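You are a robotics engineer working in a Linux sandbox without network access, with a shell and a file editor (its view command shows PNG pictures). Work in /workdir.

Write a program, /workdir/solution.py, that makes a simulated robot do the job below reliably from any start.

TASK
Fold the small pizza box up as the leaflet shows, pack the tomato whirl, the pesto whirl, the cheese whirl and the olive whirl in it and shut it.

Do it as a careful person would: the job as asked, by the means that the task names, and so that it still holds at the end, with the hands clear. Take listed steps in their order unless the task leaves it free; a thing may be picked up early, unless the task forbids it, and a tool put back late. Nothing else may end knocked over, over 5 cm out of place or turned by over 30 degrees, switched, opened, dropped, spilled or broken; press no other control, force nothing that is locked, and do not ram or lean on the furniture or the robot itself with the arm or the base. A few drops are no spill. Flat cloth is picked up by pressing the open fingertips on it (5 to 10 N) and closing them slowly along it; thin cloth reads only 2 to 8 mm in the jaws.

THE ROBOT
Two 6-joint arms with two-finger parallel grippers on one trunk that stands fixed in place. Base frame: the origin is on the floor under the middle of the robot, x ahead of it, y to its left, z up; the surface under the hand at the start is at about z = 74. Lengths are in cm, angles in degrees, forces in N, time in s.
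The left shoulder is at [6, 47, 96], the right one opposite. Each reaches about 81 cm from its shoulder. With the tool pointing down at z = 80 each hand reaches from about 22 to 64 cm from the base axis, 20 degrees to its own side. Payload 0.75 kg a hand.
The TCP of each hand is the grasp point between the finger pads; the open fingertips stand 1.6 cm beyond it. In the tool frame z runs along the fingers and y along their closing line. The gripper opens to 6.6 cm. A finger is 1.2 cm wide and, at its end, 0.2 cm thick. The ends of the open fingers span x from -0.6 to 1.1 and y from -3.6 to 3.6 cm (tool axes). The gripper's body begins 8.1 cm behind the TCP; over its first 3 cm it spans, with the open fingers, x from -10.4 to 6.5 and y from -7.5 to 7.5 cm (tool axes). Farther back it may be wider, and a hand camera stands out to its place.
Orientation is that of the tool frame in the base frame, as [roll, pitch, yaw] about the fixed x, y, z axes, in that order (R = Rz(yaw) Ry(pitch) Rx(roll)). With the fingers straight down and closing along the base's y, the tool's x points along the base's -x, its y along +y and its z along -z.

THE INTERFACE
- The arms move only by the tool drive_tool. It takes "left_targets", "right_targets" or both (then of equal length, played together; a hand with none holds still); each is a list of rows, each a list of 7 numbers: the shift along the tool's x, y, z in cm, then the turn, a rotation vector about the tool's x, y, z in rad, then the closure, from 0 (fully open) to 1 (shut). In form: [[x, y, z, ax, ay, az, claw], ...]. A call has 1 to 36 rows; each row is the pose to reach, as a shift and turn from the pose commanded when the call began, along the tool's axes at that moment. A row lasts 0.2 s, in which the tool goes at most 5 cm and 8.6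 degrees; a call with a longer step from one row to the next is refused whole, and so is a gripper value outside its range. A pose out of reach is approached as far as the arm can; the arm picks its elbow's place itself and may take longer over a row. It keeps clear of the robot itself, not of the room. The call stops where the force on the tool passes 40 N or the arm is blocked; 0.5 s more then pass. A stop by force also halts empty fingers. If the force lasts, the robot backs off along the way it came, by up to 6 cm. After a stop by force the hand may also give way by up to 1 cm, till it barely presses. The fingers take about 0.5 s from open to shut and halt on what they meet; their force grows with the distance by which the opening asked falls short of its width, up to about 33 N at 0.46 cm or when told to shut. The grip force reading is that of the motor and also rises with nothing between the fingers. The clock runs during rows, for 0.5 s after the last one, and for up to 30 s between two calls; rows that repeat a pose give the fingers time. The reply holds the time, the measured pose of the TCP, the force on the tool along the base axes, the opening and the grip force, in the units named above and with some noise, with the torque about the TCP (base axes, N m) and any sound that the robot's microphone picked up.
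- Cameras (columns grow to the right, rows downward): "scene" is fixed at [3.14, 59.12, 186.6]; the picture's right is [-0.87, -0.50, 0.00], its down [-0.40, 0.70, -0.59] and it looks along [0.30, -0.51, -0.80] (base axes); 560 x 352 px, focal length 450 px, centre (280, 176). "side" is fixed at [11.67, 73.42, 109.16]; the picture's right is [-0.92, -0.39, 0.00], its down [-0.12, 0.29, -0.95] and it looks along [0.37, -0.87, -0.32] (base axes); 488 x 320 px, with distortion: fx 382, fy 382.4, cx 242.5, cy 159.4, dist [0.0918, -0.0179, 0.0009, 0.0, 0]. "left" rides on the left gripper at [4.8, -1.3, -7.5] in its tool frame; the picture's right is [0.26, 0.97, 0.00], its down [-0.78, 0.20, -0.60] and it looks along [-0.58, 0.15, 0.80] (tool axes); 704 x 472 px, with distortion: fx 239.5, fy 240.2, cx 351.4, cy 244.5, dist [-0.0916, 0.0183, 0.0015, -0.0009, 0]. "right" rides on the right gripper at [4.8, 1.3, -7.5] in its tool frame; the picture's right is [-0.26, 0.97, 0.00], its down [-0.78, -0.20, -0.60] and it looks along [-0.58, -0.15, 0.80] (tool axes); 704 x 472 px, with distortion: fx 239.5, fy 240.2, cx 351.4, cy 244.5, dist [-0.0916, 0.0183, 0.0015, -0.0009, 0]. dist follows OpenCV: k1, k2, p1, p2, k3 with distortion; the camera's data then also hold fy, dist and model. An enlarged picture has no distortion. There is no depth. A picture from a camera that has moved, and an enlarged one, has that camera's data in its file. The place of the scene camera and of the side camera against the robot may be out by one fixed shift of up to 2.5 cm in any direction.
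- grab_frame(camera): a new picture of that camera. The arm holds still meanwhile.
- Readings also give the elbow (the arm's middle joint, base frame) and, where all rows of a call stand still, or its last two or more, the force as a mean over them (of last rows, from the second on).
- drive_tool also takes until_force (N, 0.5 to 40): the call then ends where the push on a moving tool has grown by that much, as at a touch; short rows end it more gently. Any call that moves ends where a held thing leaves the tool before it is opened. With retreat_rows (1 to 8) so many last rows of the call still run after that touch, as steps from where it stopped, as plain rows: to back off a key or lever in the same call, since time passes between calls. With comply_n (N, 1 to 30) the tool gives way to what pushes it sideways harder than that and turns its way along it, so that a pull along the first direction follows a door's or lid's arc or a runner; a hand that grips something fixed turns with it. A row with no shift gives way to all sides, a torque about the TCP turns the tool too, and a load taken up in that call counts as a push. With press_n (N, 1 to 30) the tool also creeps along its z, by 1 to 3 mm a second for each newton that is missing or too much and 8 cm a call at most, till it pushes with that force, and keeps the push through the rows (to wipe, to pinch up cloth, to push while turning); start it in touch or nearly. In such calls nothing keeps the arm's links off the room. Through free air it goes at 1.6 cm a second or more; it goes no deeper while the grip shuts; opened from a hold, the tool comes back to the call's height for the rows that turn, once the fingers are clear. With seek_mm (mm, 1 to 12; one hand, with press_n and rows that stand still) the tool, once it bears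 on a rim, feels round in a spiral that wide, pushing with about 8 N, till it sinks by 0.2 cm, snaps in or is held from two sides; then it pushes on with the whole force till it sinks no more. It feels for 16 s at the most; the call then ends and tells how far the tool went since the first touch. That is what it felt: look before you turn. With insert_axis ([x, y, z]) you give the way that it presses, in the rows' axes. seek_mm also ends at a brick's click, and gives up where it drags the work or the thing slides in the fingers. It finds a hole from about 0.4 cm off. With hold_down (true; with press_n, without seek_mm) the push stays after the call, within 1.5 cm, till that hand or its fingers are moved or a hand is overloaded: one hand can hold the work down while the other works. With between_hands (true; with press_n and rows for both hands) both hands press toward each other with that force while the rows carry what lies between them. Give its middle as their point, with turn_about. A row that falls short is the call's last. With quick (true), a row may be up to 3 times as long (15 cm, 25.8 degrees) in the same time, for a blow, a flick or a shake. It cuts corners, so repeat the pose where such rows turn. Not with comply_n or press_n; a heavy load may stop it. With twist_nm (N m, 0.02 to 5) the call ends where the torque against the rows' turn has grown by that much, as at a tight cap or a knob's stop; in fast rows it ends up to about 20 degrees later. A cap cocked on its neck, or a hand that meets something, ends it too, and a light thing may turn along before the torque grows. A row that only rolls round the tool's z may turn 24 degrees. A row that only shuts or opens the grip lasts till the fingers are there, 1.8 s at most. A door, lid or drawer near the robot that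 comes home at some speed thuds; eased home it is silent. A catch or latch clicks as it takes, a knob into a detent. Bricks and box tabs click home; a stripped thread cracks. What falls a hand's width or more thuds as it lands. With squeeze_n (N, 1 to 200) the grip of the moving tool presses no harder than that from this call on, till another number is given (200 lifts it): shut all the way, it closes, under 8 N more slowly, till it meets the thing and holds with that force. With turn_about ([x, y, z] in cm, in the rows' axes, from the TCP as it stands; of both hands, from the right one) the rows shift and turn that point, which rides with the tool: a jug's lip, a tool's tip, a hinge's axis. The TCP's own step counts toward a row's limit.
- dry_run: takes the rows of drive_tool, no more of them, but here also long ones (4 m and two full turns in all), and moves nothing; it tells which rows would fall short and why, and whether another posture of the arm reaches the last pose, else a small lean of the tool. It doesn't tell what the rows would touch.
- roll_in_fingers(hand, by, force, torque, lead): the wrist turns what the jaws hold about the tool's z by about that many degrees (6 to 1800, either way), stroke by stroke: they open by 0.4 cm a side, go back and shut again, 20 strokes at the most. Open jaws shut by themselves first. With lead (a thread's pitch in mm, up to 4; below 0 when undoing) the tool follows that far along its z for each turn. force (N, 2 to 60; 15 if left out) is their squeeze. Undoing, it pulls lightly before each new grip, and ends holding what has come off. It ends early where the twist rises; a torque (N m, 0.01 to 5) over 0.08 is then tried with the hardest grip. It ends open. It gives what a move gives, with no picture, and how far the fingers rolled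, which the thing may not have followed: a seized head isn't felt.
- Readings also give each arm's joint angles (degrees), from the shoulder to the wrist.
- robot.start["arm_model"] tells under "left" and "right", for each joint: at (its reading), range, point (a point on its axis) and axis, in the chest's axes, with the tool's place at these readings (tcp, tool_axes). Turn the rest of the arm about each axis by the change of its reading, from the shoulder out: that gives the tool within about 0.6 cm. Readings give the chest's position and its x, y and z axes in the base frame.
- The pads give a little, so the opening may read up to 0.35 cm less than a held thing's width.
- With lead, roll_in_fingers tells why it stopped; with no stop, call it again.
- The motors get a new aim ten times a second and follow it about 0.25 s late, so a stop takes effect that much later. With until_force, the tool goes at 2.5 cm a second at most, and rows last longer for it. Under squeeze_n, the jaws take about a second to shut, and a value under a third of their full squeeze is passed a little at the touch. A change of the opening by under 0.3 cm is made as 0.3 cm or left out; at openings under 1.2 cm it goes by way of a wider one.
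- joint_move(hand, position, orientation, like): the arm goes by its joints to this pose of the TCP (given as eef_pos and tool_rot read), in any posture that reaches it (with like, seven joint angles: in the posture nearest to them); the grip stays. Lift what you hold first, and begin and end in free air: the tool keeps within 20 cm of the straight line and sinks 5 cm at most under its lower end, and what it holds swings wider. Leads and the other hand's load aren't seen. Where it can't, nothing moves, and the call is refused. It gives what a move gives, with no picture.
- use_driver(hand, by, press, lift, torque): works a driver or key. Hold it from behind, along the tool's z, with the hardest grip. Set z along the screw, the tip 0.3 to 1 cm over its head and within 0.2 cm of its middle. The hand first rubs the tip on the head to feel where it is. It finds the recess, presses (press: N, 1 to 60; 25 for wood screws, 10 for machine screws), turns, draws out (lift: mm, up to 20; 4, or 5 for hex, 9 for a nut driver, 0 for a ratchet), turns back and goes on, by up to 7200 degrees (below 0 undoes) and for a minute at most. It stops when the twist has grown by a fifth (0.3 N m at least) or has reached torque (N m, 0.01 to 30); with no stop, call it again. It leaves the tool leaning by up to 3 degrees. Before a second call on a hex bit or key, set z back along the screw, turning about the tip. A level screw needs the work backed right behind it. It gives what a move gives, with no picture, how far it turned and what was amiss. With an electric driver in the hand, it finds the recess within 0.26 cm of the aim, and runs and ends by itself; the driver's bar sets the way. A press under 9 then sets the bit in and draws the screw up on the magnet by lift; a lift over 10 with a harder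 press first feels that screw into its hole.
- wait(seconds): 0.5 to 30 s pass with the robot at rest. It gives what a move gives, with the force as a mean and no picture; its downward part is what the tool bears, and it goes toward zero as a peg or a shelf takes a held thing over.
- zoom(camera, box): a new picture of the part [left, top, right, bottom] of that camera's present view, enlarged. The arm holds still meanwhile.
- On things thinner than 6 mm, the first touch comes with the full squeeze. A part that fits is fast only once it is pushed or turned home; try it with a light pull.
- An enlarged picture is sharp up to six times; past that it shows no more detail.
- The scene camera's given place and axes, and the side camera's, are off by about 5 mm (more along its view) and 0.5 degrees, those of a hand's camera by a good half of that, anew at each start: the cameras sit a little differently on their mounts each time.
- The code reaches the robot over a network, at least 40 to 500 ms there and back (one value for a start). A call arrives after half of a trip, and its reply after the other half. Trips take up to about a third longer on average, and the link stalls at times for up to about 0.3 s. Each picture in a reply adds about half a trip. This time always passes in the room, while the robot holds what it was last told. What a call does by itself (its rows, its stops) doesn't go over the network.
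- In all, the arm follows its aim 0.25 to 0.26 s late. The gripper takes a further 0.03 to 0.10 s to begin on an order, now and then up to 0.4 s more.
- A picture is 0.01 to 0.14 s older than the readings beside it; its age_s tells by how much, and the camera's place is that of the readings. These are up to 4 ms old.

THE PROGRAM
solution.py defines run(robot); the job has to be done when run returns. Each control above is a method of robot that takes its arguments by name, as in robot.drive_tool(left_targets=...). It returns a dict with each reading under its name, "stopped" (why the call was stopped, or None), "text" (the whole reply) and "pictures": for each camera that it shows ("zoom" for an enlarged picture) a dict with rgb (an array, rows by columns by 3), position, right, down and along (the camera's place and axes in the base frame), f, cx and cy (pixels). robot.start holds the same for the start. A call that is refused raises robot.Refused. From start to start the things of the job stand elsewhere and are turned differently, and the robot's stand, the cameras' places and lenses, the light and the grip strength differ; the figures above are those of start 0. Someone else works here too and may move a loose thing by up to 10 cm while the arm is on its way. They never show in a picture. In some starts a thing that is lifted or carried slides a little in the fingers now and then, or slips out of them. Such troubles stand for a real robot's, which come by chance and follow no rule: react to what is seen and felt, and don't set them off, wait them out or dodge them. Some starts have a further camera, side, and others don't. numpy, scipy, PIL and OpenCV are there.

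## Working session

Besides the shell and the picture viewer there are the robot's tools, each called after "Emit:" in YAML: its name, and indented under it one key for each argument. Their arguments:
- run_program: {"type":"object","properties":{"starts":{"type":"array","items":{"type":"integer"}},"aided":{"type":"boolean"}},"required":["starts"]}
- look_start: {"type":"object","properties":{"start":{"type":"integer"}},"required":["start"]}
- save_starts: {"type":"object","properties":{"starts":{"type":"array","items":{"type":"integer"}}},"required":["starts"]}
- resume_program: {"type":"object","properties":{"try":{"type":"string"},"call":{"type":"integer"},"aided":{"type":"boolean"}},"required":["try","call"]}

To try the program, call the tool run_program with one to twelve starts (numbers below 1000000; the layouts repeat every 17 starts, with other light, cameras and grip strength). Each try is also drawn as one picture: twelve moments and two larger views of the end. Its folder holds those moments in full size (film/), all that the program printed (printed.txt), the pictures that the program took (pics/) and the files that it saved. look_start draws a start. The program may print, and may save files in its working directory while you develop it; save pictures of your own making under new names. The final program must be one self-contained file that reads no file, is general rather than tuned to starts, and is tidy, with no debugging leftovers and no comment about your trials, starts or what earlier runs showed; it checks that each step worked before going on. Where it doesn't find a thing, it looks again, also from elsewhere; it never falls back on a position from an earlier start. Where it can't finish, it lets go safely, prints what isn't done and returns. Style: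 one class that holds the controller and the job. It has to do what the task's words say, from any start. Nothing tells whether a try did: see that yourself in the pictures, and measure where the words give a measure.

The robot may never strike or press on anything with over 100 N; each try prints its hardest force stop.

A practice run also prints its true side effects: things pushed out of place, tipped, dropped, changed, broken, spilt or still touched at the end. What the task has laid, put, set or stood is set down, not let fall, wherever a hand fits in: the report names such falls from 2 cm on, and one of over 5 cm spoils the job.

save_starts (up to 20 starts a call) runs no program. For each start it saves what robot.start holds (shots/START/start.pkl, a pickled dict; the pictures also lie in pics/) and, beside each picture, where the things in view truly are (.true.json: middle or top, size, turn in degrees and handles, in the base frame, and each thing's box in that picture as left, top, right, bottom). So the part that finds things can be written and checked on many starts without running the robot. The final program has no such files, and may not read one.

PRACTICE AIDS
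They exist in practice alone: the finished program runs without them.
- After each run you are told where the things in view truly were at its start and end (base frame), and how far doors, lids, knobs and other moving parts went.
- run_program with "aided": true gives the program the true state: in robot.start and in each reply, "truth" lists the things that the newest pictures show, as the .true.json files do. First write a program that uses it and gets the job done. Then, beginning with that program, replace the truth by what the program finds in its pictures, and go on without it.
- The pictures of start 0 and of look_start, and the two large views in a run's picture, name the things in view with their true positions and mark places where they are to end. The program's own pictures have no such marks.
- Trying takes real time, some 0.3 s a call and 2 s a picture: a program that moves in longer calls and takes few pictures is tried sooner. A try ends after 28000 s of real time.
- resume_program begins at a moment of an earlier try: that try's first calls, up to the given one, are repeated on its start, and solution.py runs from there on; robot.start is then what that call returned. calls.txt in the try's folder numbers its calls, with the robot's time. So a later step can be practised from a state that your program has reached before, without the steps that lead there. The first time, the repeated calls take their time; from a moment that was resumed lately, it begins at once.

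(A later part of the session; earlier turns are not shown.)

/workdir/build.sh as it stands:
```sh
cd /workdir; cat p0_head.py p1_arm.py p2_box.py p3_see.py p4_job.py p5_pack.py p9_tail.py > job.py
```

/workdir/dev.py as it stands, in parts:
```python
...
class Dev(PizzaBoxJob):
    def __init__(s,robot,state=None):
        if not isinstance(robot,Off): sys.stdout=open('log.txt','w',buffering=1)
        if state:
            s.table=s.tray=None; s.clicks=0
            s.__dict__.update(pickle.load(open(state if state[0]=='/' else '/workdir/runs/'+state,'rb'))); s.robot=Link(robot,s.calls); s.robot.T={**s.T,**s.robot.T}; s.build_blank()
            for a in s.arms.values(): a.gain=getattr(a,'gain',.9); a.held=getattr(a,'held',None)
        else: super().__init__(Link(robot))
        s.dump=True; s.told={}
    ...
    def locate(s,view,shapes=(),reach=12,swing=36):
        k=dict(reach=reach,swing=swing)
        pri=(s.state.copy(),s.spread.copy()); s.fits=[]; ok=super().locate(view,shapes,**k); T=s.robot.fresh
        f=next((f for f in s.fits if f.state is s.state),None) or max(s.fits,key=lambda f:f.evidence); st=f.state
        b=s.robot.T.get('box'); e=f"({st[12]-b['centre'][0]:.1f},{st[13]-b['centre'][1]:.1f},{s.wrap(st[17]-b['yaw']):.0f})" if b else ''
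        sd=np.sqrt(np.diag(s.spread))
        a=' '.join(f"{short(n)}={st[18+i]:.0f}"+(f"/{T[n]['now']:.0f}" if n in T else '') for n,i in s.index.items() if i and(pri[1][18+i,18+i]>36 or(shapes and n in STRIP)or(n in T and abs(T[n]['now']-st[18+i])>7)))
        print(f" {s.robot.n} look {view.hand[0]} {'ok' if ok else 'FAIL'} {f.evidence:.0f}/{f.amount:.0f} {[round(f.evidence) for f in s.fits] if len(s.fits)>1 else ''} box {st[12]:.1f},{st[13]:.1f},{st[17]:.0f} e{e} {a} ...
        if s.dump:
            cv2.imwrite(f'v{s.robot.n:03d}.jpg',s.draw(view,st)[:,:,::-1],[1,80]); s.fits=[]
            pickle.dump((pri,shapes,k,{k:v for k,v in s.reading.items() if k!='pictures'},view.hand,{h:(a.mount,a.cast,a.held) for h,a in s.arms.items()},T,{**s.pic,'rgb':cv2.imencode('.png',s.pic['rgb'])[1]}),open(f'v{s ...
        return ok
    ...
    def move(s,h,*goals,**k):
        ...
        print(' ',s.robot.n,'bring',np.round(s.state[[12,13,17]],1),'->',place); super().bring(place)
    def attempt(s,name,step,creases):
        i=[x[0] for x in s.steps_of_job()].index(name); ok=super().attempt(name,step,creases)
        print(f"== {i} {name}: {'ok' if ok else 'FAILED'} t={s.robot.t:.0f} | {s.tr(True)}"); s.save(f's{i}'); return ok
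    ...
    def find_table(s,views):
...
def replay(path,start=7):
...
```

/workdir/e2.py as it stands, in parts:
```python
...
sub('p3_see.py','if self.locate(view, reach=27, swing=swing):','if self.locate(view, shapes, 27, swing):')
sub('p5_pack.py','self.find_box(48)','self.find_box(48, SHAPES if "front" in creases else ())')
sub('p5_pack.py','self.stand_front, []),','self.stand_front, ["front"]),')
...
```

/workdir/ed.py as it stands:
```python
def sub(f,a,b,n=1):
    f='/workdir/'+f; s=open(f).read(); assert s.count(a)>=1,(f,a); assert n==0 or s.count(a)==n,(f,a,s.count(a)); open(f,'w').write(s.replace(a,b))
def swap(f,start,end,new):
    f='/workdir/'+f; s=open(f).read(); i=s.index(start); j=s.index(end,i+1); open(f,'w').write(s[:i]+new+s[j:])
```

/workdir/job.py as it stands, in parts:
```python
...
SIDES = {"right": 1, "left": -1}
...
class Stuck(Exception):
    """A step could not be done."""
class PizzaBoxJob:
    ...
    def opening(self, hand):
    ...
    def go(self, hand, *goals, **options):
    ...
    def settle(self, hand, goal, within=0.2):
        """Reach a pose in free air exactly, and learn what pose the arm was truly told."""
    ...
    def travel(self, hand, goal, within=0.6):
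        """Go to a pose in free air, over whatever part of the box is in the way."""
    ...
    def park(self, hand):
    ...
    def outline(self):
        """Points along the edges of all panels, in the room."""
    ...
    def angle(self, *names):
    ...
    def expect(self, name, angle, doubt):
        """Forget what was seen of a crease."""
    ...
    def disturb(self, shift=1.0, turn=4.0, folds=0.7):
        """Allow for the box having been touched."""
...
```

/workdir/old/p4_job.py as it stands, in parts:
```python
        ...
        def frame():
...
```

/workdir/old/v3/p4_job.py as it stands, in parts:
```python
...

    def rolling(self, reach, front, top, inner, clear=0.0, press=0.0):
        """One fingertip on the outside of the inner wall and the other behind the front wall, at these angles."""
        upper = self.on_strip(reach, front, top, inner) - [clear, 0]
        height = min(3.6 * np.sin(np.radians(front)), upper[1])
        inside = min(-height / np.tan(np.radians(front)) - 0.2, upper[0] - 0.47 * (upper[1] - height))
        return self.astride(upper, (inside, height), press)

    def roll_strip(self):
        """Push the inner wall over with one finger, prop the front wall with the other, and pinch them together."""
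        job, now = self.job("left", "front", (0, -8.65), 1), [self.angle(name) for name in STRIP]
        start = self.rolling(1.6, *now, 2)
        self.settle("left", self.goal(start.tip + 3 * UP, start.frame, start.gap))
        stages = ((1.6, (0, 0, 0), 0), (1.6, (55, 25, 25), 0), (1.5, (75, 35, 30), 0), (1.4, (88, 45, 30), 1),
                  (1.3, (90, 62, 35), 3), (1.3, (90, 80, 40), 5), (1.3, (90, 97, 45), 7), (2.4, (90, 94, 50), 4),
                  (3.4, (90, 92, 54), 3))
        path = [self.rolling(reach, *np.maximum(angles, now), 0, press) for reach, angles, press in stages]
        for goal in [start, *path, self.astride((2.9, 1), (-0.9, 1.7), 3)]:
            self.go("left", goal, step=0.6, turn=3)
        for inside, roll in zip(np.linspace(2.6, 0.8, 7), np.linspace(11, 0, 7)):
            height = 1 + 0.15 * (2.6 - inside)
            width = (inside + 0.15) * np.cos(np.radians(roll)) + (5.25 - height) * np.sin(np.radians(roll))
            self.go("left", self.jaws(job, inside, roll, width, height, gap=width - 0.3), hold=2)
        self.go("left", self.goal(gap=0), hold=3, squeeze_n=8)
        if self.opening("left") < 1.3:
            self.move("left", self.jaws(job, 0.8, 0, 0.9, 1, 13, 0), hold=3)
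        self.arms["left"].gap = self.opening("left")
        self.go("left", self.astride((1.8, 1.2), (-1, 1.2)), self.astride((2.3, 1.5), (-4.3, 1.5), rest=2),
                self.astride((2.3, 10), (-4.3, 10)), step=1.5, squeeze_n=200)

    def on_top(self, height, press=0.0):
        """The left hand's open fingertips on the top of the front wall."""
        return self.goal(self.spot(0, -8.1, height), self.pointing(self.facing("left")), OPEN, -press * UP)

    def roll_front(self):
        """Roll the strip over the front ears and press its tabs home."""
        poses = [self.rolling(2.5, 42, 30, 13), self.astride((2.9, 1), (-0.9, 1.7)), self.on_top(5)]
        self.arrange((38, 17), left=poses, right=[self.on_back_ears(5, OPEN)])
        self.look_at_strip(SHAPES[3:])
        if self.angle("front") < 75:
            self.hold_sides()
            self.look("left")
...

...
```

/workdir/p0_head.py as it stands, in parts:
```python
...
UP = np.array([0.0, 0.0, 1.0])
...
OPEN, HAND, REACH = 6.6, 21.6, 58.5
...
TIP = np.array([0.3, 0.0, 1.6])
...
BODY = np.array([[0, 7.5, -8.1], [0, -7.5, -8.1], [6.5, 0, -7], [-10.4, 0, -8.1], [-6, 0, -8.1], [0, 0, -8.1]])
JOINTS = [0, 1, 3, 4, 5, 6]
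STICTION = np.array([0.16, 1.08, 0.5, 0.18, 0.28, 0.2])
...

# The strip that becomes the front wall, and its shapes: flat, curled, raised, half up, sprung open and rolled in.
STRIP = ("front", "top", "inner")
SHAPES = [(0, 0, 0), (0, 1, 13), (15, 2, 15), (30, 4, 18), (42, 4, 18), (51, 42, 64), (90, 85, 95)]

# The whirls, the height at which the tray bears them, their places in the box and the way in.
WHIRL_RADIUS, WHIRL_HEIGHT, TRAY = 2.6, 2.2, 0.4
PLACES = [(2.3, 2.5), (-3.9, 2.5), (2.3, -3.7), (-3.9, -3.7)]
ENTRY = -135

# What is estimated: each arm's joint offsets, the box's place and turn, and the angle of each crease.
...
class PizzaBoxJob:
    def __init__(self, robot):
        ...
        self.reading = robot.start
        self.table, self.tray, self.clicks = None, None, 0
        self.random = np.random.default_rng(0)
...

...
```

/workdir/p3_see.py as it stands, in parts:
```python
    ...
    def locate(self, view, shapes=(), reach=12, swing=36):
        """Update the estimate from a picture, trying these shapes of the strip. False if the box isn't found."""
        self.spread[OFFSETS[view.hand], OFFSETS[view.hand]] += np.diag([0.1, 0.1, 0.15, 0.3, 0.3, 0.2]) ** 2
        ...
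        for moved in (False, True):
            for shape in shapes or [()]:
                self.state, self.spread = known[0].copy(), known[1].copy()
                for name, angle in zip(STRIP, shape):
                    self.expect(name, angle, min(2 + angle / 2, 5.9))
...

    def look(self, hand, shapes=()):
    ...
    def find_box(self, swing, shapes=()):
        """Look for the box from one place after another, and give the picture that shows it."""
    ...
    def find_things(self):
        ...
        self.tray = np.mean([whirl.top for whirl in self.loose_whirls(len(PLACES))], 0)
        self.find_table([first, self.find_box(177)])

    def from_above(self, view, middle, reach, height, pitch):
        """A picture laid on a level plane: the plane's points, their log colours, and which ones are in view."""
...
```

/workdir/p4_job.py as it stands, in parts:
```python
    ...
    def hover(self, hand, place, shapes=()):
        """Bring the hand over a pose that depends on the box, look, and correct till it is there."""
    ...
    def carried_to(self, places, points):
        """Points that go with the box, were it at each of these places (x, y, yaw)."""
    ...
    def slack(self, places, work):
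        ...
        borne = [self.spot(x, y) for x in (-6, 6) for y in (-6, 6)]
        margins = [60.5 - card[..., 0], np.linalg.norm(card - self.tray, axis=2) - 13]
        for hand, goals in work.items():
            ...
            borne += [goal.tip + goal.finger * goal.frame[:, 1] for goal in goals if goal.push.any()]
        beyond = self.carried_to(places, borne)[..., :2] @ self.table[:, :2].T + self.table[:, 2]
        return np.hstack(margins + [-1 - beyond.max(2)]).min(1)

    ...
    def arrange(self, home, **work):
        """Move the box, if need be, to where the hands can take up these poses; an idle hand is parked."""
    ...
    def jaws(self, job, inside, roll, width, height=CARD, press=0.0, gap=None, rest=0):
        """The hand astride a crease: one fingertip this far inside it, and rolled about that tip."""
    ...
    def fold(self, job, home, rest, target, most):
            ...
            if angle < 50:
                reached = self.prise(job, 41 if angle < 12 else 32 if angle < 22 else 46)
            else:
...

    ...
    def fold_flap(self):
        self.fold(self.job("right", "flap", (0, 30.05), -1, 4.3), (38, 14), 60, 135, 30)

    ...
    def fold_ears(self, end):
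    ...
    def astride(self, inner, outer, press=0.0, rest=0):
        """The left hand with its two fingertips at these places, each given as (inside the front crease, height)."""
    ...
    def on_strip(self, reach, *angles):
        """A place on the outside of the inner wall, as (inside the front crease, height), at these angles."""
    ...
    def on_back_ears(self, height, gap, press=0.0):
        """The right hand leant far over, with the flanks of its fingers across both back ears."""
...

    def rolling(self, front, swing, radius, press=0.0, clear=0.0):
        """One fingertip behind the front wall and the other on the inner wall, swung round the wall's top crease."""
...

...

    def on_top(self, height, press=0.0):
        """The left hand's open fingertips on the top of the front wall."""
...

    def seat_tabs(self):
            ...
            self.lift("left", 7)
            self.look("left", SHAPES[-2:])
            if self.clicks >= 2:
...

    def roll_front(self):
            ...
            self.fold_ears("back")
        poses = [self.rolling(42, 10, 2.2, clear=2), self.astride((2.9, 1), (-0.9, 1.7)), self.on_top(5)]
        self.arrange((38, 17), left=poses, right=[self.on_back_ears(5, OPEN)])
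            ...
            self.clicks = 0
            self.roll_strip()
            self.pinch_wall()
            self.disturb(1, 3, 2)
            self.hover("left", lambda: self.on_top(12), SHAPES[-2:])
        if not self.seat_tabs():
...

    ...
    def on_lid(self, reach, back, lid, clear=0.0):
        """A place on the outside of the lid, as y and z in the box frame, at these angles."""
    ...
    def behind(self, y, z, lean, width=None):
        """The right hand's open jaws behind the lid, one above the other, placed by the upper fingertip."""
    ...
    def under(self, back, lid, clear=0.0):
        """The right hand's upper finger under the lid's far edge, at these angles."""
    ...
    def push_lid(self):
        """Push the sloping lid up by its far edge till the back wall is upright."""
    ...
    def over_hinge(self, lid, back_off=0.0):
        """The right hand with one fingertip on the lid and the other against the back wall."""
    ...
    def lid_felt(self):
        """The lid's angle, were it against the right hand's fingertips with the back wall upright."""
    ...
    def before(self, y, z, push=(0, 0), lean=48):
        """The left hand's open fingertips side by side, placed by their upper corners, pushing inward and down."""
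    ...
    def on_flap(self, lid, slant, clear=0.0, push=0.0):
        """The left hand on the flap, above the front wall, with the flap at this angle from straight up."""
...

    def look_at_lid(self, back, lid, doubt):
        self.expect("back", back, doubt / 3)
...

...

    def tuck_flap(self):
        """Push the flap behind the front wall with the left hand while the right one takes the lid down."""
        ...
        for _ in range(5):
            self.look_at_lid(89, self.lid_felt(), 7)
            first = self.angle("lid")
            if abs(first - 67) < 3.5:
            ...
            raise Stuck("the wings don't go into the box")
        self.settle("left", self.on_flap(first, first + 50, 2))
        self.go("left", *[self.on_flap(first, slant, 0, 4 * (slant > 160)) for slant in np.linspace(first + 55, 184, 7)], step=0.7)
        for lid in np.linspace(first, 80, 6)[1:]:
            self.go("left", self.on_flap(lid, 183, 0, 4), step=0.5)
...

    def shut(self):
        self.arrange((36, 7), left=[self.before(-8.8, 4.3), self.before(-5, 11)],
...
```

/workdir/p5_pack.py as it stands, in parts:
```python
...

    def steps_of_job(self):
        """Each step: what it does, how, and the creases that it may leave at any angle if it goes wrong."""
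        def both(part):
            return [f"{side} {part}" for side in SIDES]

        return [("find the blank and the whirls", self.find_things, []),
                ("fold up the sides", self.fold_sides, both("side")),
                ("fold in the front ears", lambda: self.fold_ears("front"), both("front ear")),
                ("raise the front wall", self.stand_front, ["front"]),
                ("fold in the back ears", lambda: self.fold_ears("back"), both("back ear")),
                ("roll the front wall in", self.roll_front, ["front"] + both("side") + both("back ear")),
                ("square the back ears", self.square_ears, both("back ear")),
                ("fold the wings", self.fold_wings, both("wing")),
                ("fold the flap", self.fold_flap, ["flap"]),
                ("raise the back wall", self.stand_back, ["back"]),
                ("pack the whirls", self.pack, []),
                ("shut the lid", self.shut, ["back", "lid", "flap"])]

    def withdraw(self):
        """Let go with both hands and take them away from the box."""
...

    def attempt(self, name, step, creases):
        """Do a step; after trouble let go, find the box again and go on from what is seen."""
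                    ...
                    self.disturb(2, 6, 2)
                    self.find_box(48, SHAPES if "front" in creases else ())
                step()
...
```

```bash
cd /workdir && cut -c1-190 runs/074_start15/log.txt | head -70; ls runs/074_start15 | head -50 | tr '\n' ' '
```

```text
 3 look l ok 59/110 [0, 59] box 30.6,18.6,252 e(-0.4,-0.7,0) 
   4 settle r at 47.3,25.2,25.0 e 0.1,0.2,0.0 w6.6/6.6 g0 F-15,-4,-5 | @=31.0,19.3,252
 5 whirls pes 0.96 [-1.4 -0.9] | oli 0.75 [-1.8 -1.2]
 7 whirls tom 1.08 [-0.8 -0.9] | che 1.03 [-1. -1.] | pes 1.00 [-0.9 -0.7] | oli 0.83 [-1.3 -0.9]
 9 look l ok 55/102  box 30.6,18.6,251 e(-0.4,-0.7,-1) 
  table near edge at y=-10,5,20,35: [35.5, 20.0, 10.0, 10.0] left end 58 tray [ 61.63 -18.89  76.59]
== 0 find the blank and the whirls: ok t=11 | @=31.0,19.3,252
SAVED s0 at call 9
  10 bring [ 30.6  18.6 251.3] -> [ 28.    17.   251.31]
 12 look l ok 57/96  box 30.6,18.7,251 e(-0.4,-0.6,-1) 
   15 drag l at -0.1,-0.3,0.3 e -0.1,-0.3,0.0 w6.6/6.6 g0 F0,2,21 | 
   16 drag l at -0.2,0.0,0.4 e -0.2,0.0,0.1 w6.6/6.6 g0 F8,-7,2 | @=28.6,17.4,254
   17 drag l at -0.1,0.0,8.4 e 0.2,0.0,0.1 w6.6/6.6 g0 F-2,3,-7 | @=28.5,17.4,254
 19 look l ok 53/93  box 28.1,16.8,253 e(-0.4,-0.6,-1) 
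 21 look l ok 66/123  box 28.0,16.8,253 e(-0.5,-0.6,-1) 
   !! 23 ["left hand out of reach, approached as far as the arm can: row 8 (row 8: the arm would meet the robot's body; s"]
   23 prise l STOP at 9.5,-2.0,0.5 e -0.1,-0.0,0.2 w6.6/6.6 g0 F4,-10,7 | @=28.7,17.9,253
   24 let_go l at 10.6,-1.4,9.1 e 1.0,0.6,2.1 w6.6/6.6 g0 F-1,3,-8 | 
 28 look l ok 66/124  box 28.2,17.3,252 e(-0.5,-0.6,-1) rs=-0/-0
   !! 31 ["left hand out of reach, approached as far as the arm can: row 3 (row 3: the arm would meet the robot's body; s"]
   31 prise l STOP at 10.4,-2.1,1.0 e 0.9,-0.1,0.8 w6.6/6.6 g0 F2,-4,5 | 
   32 let_go l at 11.5,-1.6,9.3 e 1.9,0.4,2.3 w6.6/6.6 g0 F-0,3,-8 | 
Trying to fold up the sides: the left hand is held back.
Trying to fold up the sides: the left hand is held back.
Trying to fold up the sides: the left hand is held back.
Trying to fold up the sides: the left hand is held back.
== 1 fold up the sides: FAILED t=78 | @=28.7,17.9,253
SAVED s1 at call 40
calls.txt film film.png log.txt pics printed.txt s0.pkl s1.pkl solution.py v003.jpg v003.pk v009.jpg v009.pk v012.jpg v012.pk v019.jpg v019.pk v021.jpg v021.pk v028.jpg v028.pk w005.jpg w007.jpg 
```

View /workdir/shots/15/pics/000_scene.png

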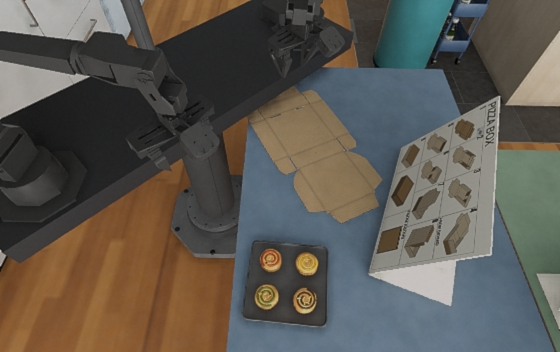

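```bash
cd /workdir && python3 - <<'E'
import json,glob,numpy as np
for n in range(17):
    T={}
    for f in glob.glob(f'shots/{n}/pics/*.true.json'):
        for t in json.load(open(f))['things']: T[t['name']]=t
    if n==0: print([ (k,{a:b for a,b in v.items() if a not in('box','name')}) for k,v in T.items() if 'pizza box ' not in k and 'whirl' not in k])
    print(n,[(k[:7],np.round(v.get('centre',v.get('top')),0)[:2].tolist(),round(v.get('yaw',0))) for k,v in T.items() if k in('leaflet','small pizza box') or 'table' in k or 'tray' in k or 'leaf' in k])
E
```

```text
[('small pizza box', {'centre': [33.2, 11.5, 74.1], 'size': [16.3, 17.3, 0.3], 'yaw': -151.0, 'tilt': 0, 'foot_top_z': [74.0, 74.3]})]
0 [('small p', [33.0, 12.0], -151)]
1 [('small p', [41.0, 13.0], 175), ('small b', [52.0, -33.0], -99)]
2 [('small p', [53.0, 22.0], 158), ('small b', [46.0, -36.0], -121)]
3 [('small p', [39.0, 13.0], -157), ('small b', [49.0, -33.0], -89)]
4 [('small p', [46.0, 12.0], -178), ('small b', [38.0, -42.0], -92)]
5 [('small p', [44.0, 13.0], 172), ('small b', [39.0, -39.0], -115)]
6 [('small p', [41.0, 10.0], 151), ('small b', [32.0, -37.0], -98)]
7 [('small p', [41.0, 8.0], -177), ('small b', [41.0, -39.0], -81)]
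8 [('small p', [43.0, 11.0], 174), ('small b', [37.0, -43.0], -85)]
9 [('small p', [44.0, 7.0], -179), ('small b', [36.0, -42.0], -96)]
10 [('small p', [35.0, 14.0], -177)]
11 [('small p', [50.0, 10.0], 175), ('small b', [34.0, -38.0], -92)]
12 [('small p', [49.0, 20.0], 172), ('small b', [45.0, -34.0], -88)]
13 [('small p', [33.0, 11.0], -160), ('small b', [35.0, -39.0], -116)]
14 [('small p', [33.0, 11.0], 161), ('small b', [32.0, -44.0], -93)]
15 [('small p', [31.0, 19.0], -108)]
16 [('small p', [36.0, 10.0], 173)]
```

View /workdir/runs/074_start15/v009.jpg

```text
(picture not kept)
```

```bash
cd /workdir && python3 - <<'E'
from ed import *
sub('p0_head.py','''# The strip that becomes the front wall, and its shapes: flat, curled, raised, half up, sprung open and rolled in.
STRIP = ("front", "top", "inner")
SHAPES = [(0, 0, 0), (0, 1, 13), (15, 2, 15), (30, 4, 18), (42, 4, 18), (51, 42, 64), (90, 85, 95)]
''','''# The strip that becomes the front wall, and its shapes: flat, curled, raised, half up, sprung open and rolled in.
STRIP = ("front", "top", "inner")
SHAPES = [dict(zip(STRIP, angles)) for angles in
          ((0, 0, 0), (0, 1, 13), (15, 2, 15), (30, 4, 18), (42, 4, 18), (50, 48, 22), (51, 42, 62), (90, 85, 95))]

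# The shapes of the back wall and the lid: laid back, sprung open, ajar and shut.
LIDS = [dict(back=30, lid=0), dict(back=48, lid=15), dict(back=53, lid=35), dict(back=53, lid=55, flap=70),
        dict(back=88, lid=80, flap=95), dict(back=90, lid=92, flap=88)]
''')
sub('p3_see.py','''        """Update the estimate from a picture, trying these shapes of the strip. False if the box isn't found."""''','''        """Update the estimate from a picture, trying each of these shapes. False if the box isn't found."""''')
sub('p3_see.py','''            for shape in shapes or [()]:''','''            for shape in shapes or [{}]:''')
sub('p3_see.py','''for name, angle in zip(STRIP, shape):''','''for name, angle in shape.items():''')
swap('p4_job.py','    def rolling(self, front, swing','    def on_top(self','''    def rolling(self, reach, front, top, inner, clear=0.0, press=0.0):
        """One fingertip on the outside of the inner wall and the other behind the front wall, at these angles."""
        upper = self.on_strip(reach, front, top, inner) - [clear, 0]
        height = min(3.6 * np.sin(np.radians(front)), upper[1])
        inside = min(-height / np.tan(np.radians(front)) - 0.2, upper[0] - 0.47 * (upper[1] - height))
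        return self.astride(upper, (inside, height), press)

    def roll_strip(self):
        """Push the strip over the ears with one finger while the other props the front wall."""
        now = [self.angle(name) for name in STRIP]
        start = self.rolling(1.6, *now, 2)
        self.settle("left", self.goal(start.tip + 3 * UP, start.frame, start.gap))
        stages = ((1.6, (0, 0, 0), 0), (1.6, (55, 25, 25), 0), (1.5, (75, 35, 30), 0), (1.4, (88, 45, 30), 1),
                  (1.3, (90, 62, 35), 3), (1.3, (90, 80, 40), 5), (1.3, (90, 97, 45), 7), (2.4, (90, 94, 50), 4),
                  (3.4, (90, 92, 54), 3))
        path = [self.rolling(reach, *np.maximum(angles, now), 0, press) for reach, angles, press in stages]
        self.go("left", start, *path[:4], step=0.6, turn=3)
        for goal in (*path[4:], self.astride((2.9, 1), (-0.9, 1.7), 3)):
            self.go("left", goal, step=0.6, turn=3)

    def pinch_wall(self):
        """Close the jaws on the inner wall till its tabs are over their slots, and stroke it down."""
        job = self.job("left", "front", (0, -8.65), 1)
        for inside, roll in zip(np.linspace(2.6, 0.8, 7), np.linspace(11, 0, 7)):
            height = 1 + 0.15 * (2.6 - inside)
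            width = (inside + 0.15) * np.cos(np.radians(roll)) + (5.25 - height) * np.sin(np.radians(roll))
            self.go("left", self.jaws(job, inside, roll, width, height, 3, width - 0.3), hold=2, squeeze_n=13)
        self.go("left", self.goal(gap=0), hold=3, squeeze_n=8)
        if self.opening("left") < 1.3:
            self.move("left", self.jaws(job, 0.8, 0, 0.9, 0.8, 13, 0), hold=3)
        self.arms["left"].gap = self.opening("left")
        self.go("left", self.astride((1.8, 1.2), (-1, 1.2)), self.astride((2.3, 1.5), (-4.3, 1.5), rest=2),
                self.astride((2.3, 10), (-4.3, 10)), step=1.5, squeeze_n=200)

''')
sub('p4_job.py','self.look("left", SHAPES[-2:])','self.look("left", SHAPES[4:])')
sub('p4_job.py','self.hover("left", lambda: self.on_top(12), SHAPES[-2:])','self.hover("left", lambda: self.on_top(12), SHAPES[4:])')
sub('p4_job.py','self.rolling(42, 10, 2.2, clear=2)','self.rolling(2.5, 42, 30, 13)')
sub('p4_job.py','''            self.roll_strip()
''','''            self.roll_strip()
            self.go("right", self.on_back_ears(5.6, 4.6), self.on_back_ears(7.5, 6), self.on_back_ears(13, OPEN), step=0.8)
''')
sub('p4_job.py','41 if angle < 12 else 32 if angle < 22 else 46)','41 if angle < 12 else 32 if angle < 22 else 46 if angle < 35 else most)')
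sub('p4_job.py','(38, 14), 60, 135, 30)','(38, 14), 40, 125, 30)')
swap('p4_job.py','        margins = [60.5 -','        beyond = self.carried_to','''        margins = [self.limit - card[..., 0], np.linalg.norm(card - self.tray, axis=2) - 13]
        for hand, goals in work.items():
            body = self.carried_to(places, np.vstack([goal.tip + (BODY - TIP) @ goal.frame.T for goal in goals]))
            wrists = self.carried_to(places, [goal.tip - HAND * goal.frame[:, 2] for goal in goals])
            reach = np.linalg.norm(wrists - self.arms[hand].points[1], axis=2)
            margins += [REACH - reach, reach - 28, (body[..., ::2] - PLATFORM).max(2)]
            borne += [goal.tip + goal.finger * goal.frame[:, 1] for goal in goals if goal.push.any()]
''')
sub('p0_head.py','JOINTS = [0, 1','PLATFORM = (18.8, 85.5)\nJOINTS = [0, 1')
sub('p0_head.py','self.table, self.tray, self.clicks = None, None, 0','self.table, self.tray, self.limit, self.clicks = None, None, 60.5, 0')
sub('p3_see.py','''        self.find_table([first, self.find_box(177)])
''','''        self.find_table([first, self.find_box(177)])
        self.limit = max(self.limit, self.outline()[:, 0].max() + 1)
''')
sub('dev.py','s.table=s.tray=None; s.clicks=0','s.table=s.tray=None; s.clicks=0; s.limit=60.5')
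sub('dev.py','or(shapes and n in STRIP)','or(shapes and n in shapes[0])')
E
sh build.sh; cat > t1.py <<'E'
from dev import *
for f,st in (('074_start3/v727',3),('074_start3/v745',3),('074_start3/v771',3),('074_start0/v897',0),('074_start0/v901',0),('074_start0/v875',0),('074_start0/v852',0)):
    d,v,sh,k=replay(f'runs/{f}.pk',st)
    for n in ('back','lid','flap'): d.expect(n,d.angle(n),3)
    print(f,{n:d.robot.T[n]['now'] for n in('back','lid','flap') if n in d.robot.T}); d.locate(v,LIDS); print('   ',[(round(f.evidence),round(f.amount),[int(f.state[18+d.index[n]]) for n in('back','lid')]) for f in d.fits])
E
python3 t1.py
```

```text
074_start3/v727 {'lid': 94.4, 'flap': 85.3}
 0 look l ok 31/61 [5, 4, 4, 5, 31, 30] box 35.2,5.0,180 e(0.3,-0.2,0) ba=92 li=88/94 fl=95/85
    [(5, 116, [34, 0]), (4, 112, [44, 12]), (4, 114, [49, 32]), (5, 116, [51, 54]), (31, 61, [91, 88]), (30, 57, [89, 91])]
074_start3/v745 {'lid': 82.2, 'flap': 92.0}
 0 look l ok 18/60 [1, 0, 0, -11, 15, 18, -11, -9, -13, -9, 15, -9] box 35.5,2.0,182 e(-0.2,-0.9,1) ba=96 li=84/82
    [(1, 84, [31, 0]), (0, 83, [51, 16]), (0, 90, [56, 37]), (-11, 91, [58, 59]), (15, 49, [96, 77]), (18, 60, [96, 83]), (-11, 71, [31, 0]), (-9, 82, [48, 14]), (-13, 82, [53, 34]), (-9, 60, [52, 53]), (15, 49, [96, 77]), (-9, 47, [89, 92])]
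074_start3/v771 {'back': 90.7, 'lid': 91.4, 'flap': 88.9}
 0 look l ok 30/68 [4, 7, 5, 4, 29, 30] box 36.5,1.4,182 e(0.2,-0.1,-0) ba=91/91 li=88/91
    [(4, 113, [37, 0]), (7, 113, [53, 19]), (5, 122, [53, 34]), (4, 128, [53, 55]), (29, 67, [93, 84]), (30, 68, [91, 88])]
074_start0/v897 {'flap': 89.7}
 0 look l ok 61/140 [30, 36, 39, 61, 19, 23] box 35.3,5.3,180 e(0.6,-0.5,-0) ba=49 li=62 fl=79/90
    [(30, 125, [22, 0]), (36, 118, [55, 19]), (39, 125, [54, 35]), (61, 140, [49, 61]), (19, 53, [94, 80]), (23, 55, [94, 93])]
074_start0/v901 {'lid': 55.5, 'flap': 89.7}
 0 look l ok 41/91 [20, 21, 17, 41, 19, 16] box 35.3,5.4,180 e(0.6,-0.4,0) ba=55 li=54/56
    [(20, 87, [31, 0]), (21, 84, [48, 15]), (17, 98, [62, 31]), (41, 91, [54, 53]), (19, 45, [91, 82]), (16, 49, [91, 92])]
074_start0/v875 {'back': 90.6, 'lid': 68.8, 'flap': 88.3}
 0 look l ok 28/64 [-10, -8, -10, -11, 28, 8] box 35.4,4.9,180 e(0.7,-0.5,-0) ba=91/91 li=69/69
    [(-10, 117, [35, 0]), (-8, 114, [49, 16]), (-10, 121, [51, 34]), (-11, 123, [54, 56]), (28, 64, [90, 68]), (8, 58, [90, 90])]
074_start0/v852 {'back': 30.3}
 0 look l ok 47/118 [47, 41, 40, 37, 13, 26] box 35.4,4.9,180 e(0.7,-0.7,-0) ba=28/30 li=0
    [(47, 118, [28, 0]), (41, 119, [45, 13]), (40, 128, [41, 33]), (37, 127, [39, 48]), (13, 69, [88, 84]), (26, 67, [96, 95])]
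```

```bash
cd /workdir && python3 - <<'E'
from ed import *
swap('p4_job.py','    def look_at_lid(','    def tuck_flap(','''    def look_at_lid(self, shapes=()):
        self.disturb(0.5, 2)
        self.travel("left", self.before(-12, 18, lean=60), 2)
        self.look("left", shapes)

    def push_back(self):
        """Push the back wall upright under a lid that is already creased."""
        def on_wall(back, clear=0.0):
            return self.behind(*(self.on_lid(-1.9, back, 0, clear) + [-0.4, 0.6]), 55, 0.7)

        first = self.angle("back")
        self.travel("right", on_wall(90, 8), 0.2)
        self.go("right", on_wall(first, 1.5), *[on_wall(back) for back in np.linspace(first, 90, 5)], step=0.7)

    def lower_lid(self):
        """Tip the lid over till its wings are in the box, while the left hand keeps the box from sliding."""
        self.hover("left", lambda: self.before(-13, 12, lean=60))
        self.settle("left", self.before(-10.5, 4.3))
        self.go("left", self.before(-8.8, 4.3), step=0.7)
        if self.angle("back", "lid") < 75:
            self.push_lid()
            first = min(self.lid_felt(), 60)
            for reach, lid in ((11, 14), (9, 20), (7.5, 28), (6.3, 35), (5.5, 42)):
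                lid = max(lid, first)
                self.go("right", self.behind(*self.on_lid(reach, 90, lid), min(52, 82 - lid), OPEN), step=1)
        else:
            self.push_back()
            first = np.clip(self.angle("lid"), 46, 64)
        for lid, back_off in ((46, 1.0), (52, 0.5), (58, 0.3), (64, 0.2), (70, 0.1)):
            if lid >= first - 3:
                self.go("right", self.over_hinge(lid, back_off), step=0.7, turn=3)
        self.go("left", self.before(-13, 4.3), self.before(-14, 12))

''')
sub('p4_job.py','''            self.look_at_lid(89, self.lid_felt(), 7)
''','''            self.expect("back", 89, 2.3)
            self.expect("lid", self.lid_felt(), 7)
            self.look_at_lid()
''')
sub('p4_job.py','''        self.settle("left", self.on_flap(first, first + 50, 2))
        self.go("left", *[self.on_flap(first, slant, 0, 4 * (slant > 160)) for slant in np.linspace(first + 55, 184, 7)], step=0.7)
''','''        slant = first + min(self.angle("flap") - 5, 50)
        self.settle("left", self.on_flap(first, slant, 2))
        self.go("left", *[self.on_flap(first, slant, 0, 4 * (slant > 160)) for slant in np.linspace(slant + 5, 184, 7)], step=0.7)
''')
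s=open('p4_job.py').read(); s=s[:s.index('    def shut(self):')]+'''    def is_shut(self):
        return self.angle("back", "lid") > 174

    def shut(self):
        if not self.is_shut():
            self.arrange((36, 7), left=[self.before(-8.8, 4.3), self.before(-5, 11)],
                         right=[self.under(33, 0), self.over_hinge(46), self.over_hinge(90)])
            self.lower_lid()
            self.tuck_flap()
            self.park("right")
            self.look_at_lid(LIDS)
        if not self.is_shut():
            raise Stuck("the lid has sprung open")

'''; open('p4_job.py','w').write(s)
swap('p5_pack.py','    def steps_of_job(','    def withdraw(','''    def steps_of_job(self):
        """Each step: what it does, how, and the creases and shapes that are in doubt if it goes wrong."""
        def both(part):
            return [f"{side} {part}" for side in SIDES]

        return [("find the blank and the whirls", self.find_things, [], ()),
                ("fold up the sides", self.fold_sides, both("side"), ()),
                ("fold in the front ears", lambda: self.fold_ears("front"), both("front ear"), ()),
                ("raise the front wall", self.stand_front, [], SHAPES[:5]),
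                ("fold in the back ears", lambda: self.fold_ears("back"), both("back ear"), ()),
                ("roll the front wall in", self.roll_front, both("side") + both("back ear"), SHAPES[3:]),
                ("square the back ears", self.square_ears, both("back ear"), ()),
                ("fold the wings", self.fold_wings, both("wing"), ()),
                ("fold the flap", self.fold_flap, ["flap"], ()),
                ("raise the back wall", self.stand_back, ["back"], ()),
                ("pack the whirls", self.pack, [], ()),
                ("shut the lid", self.shut, [], LIDS)]

''')
sub('p5_pack.py','def attempt(self, name, step, creases):','def attempt(self, name, step, creases, shapes):')
sub('p5_pack.py','self.find_box(48, SHAPES if "front" in creases else ())','self.find_box(48, shapes)')
sub('dev.py','def attempt(s,name,step,creases):','def attempt(s,name,step,creases,shapes):')
sub('dev.py','super().attempt(name,step,creases)','super().attempt(name,step,creases,shapes)')
E
./go 0 99
```

```text
(no output)
```

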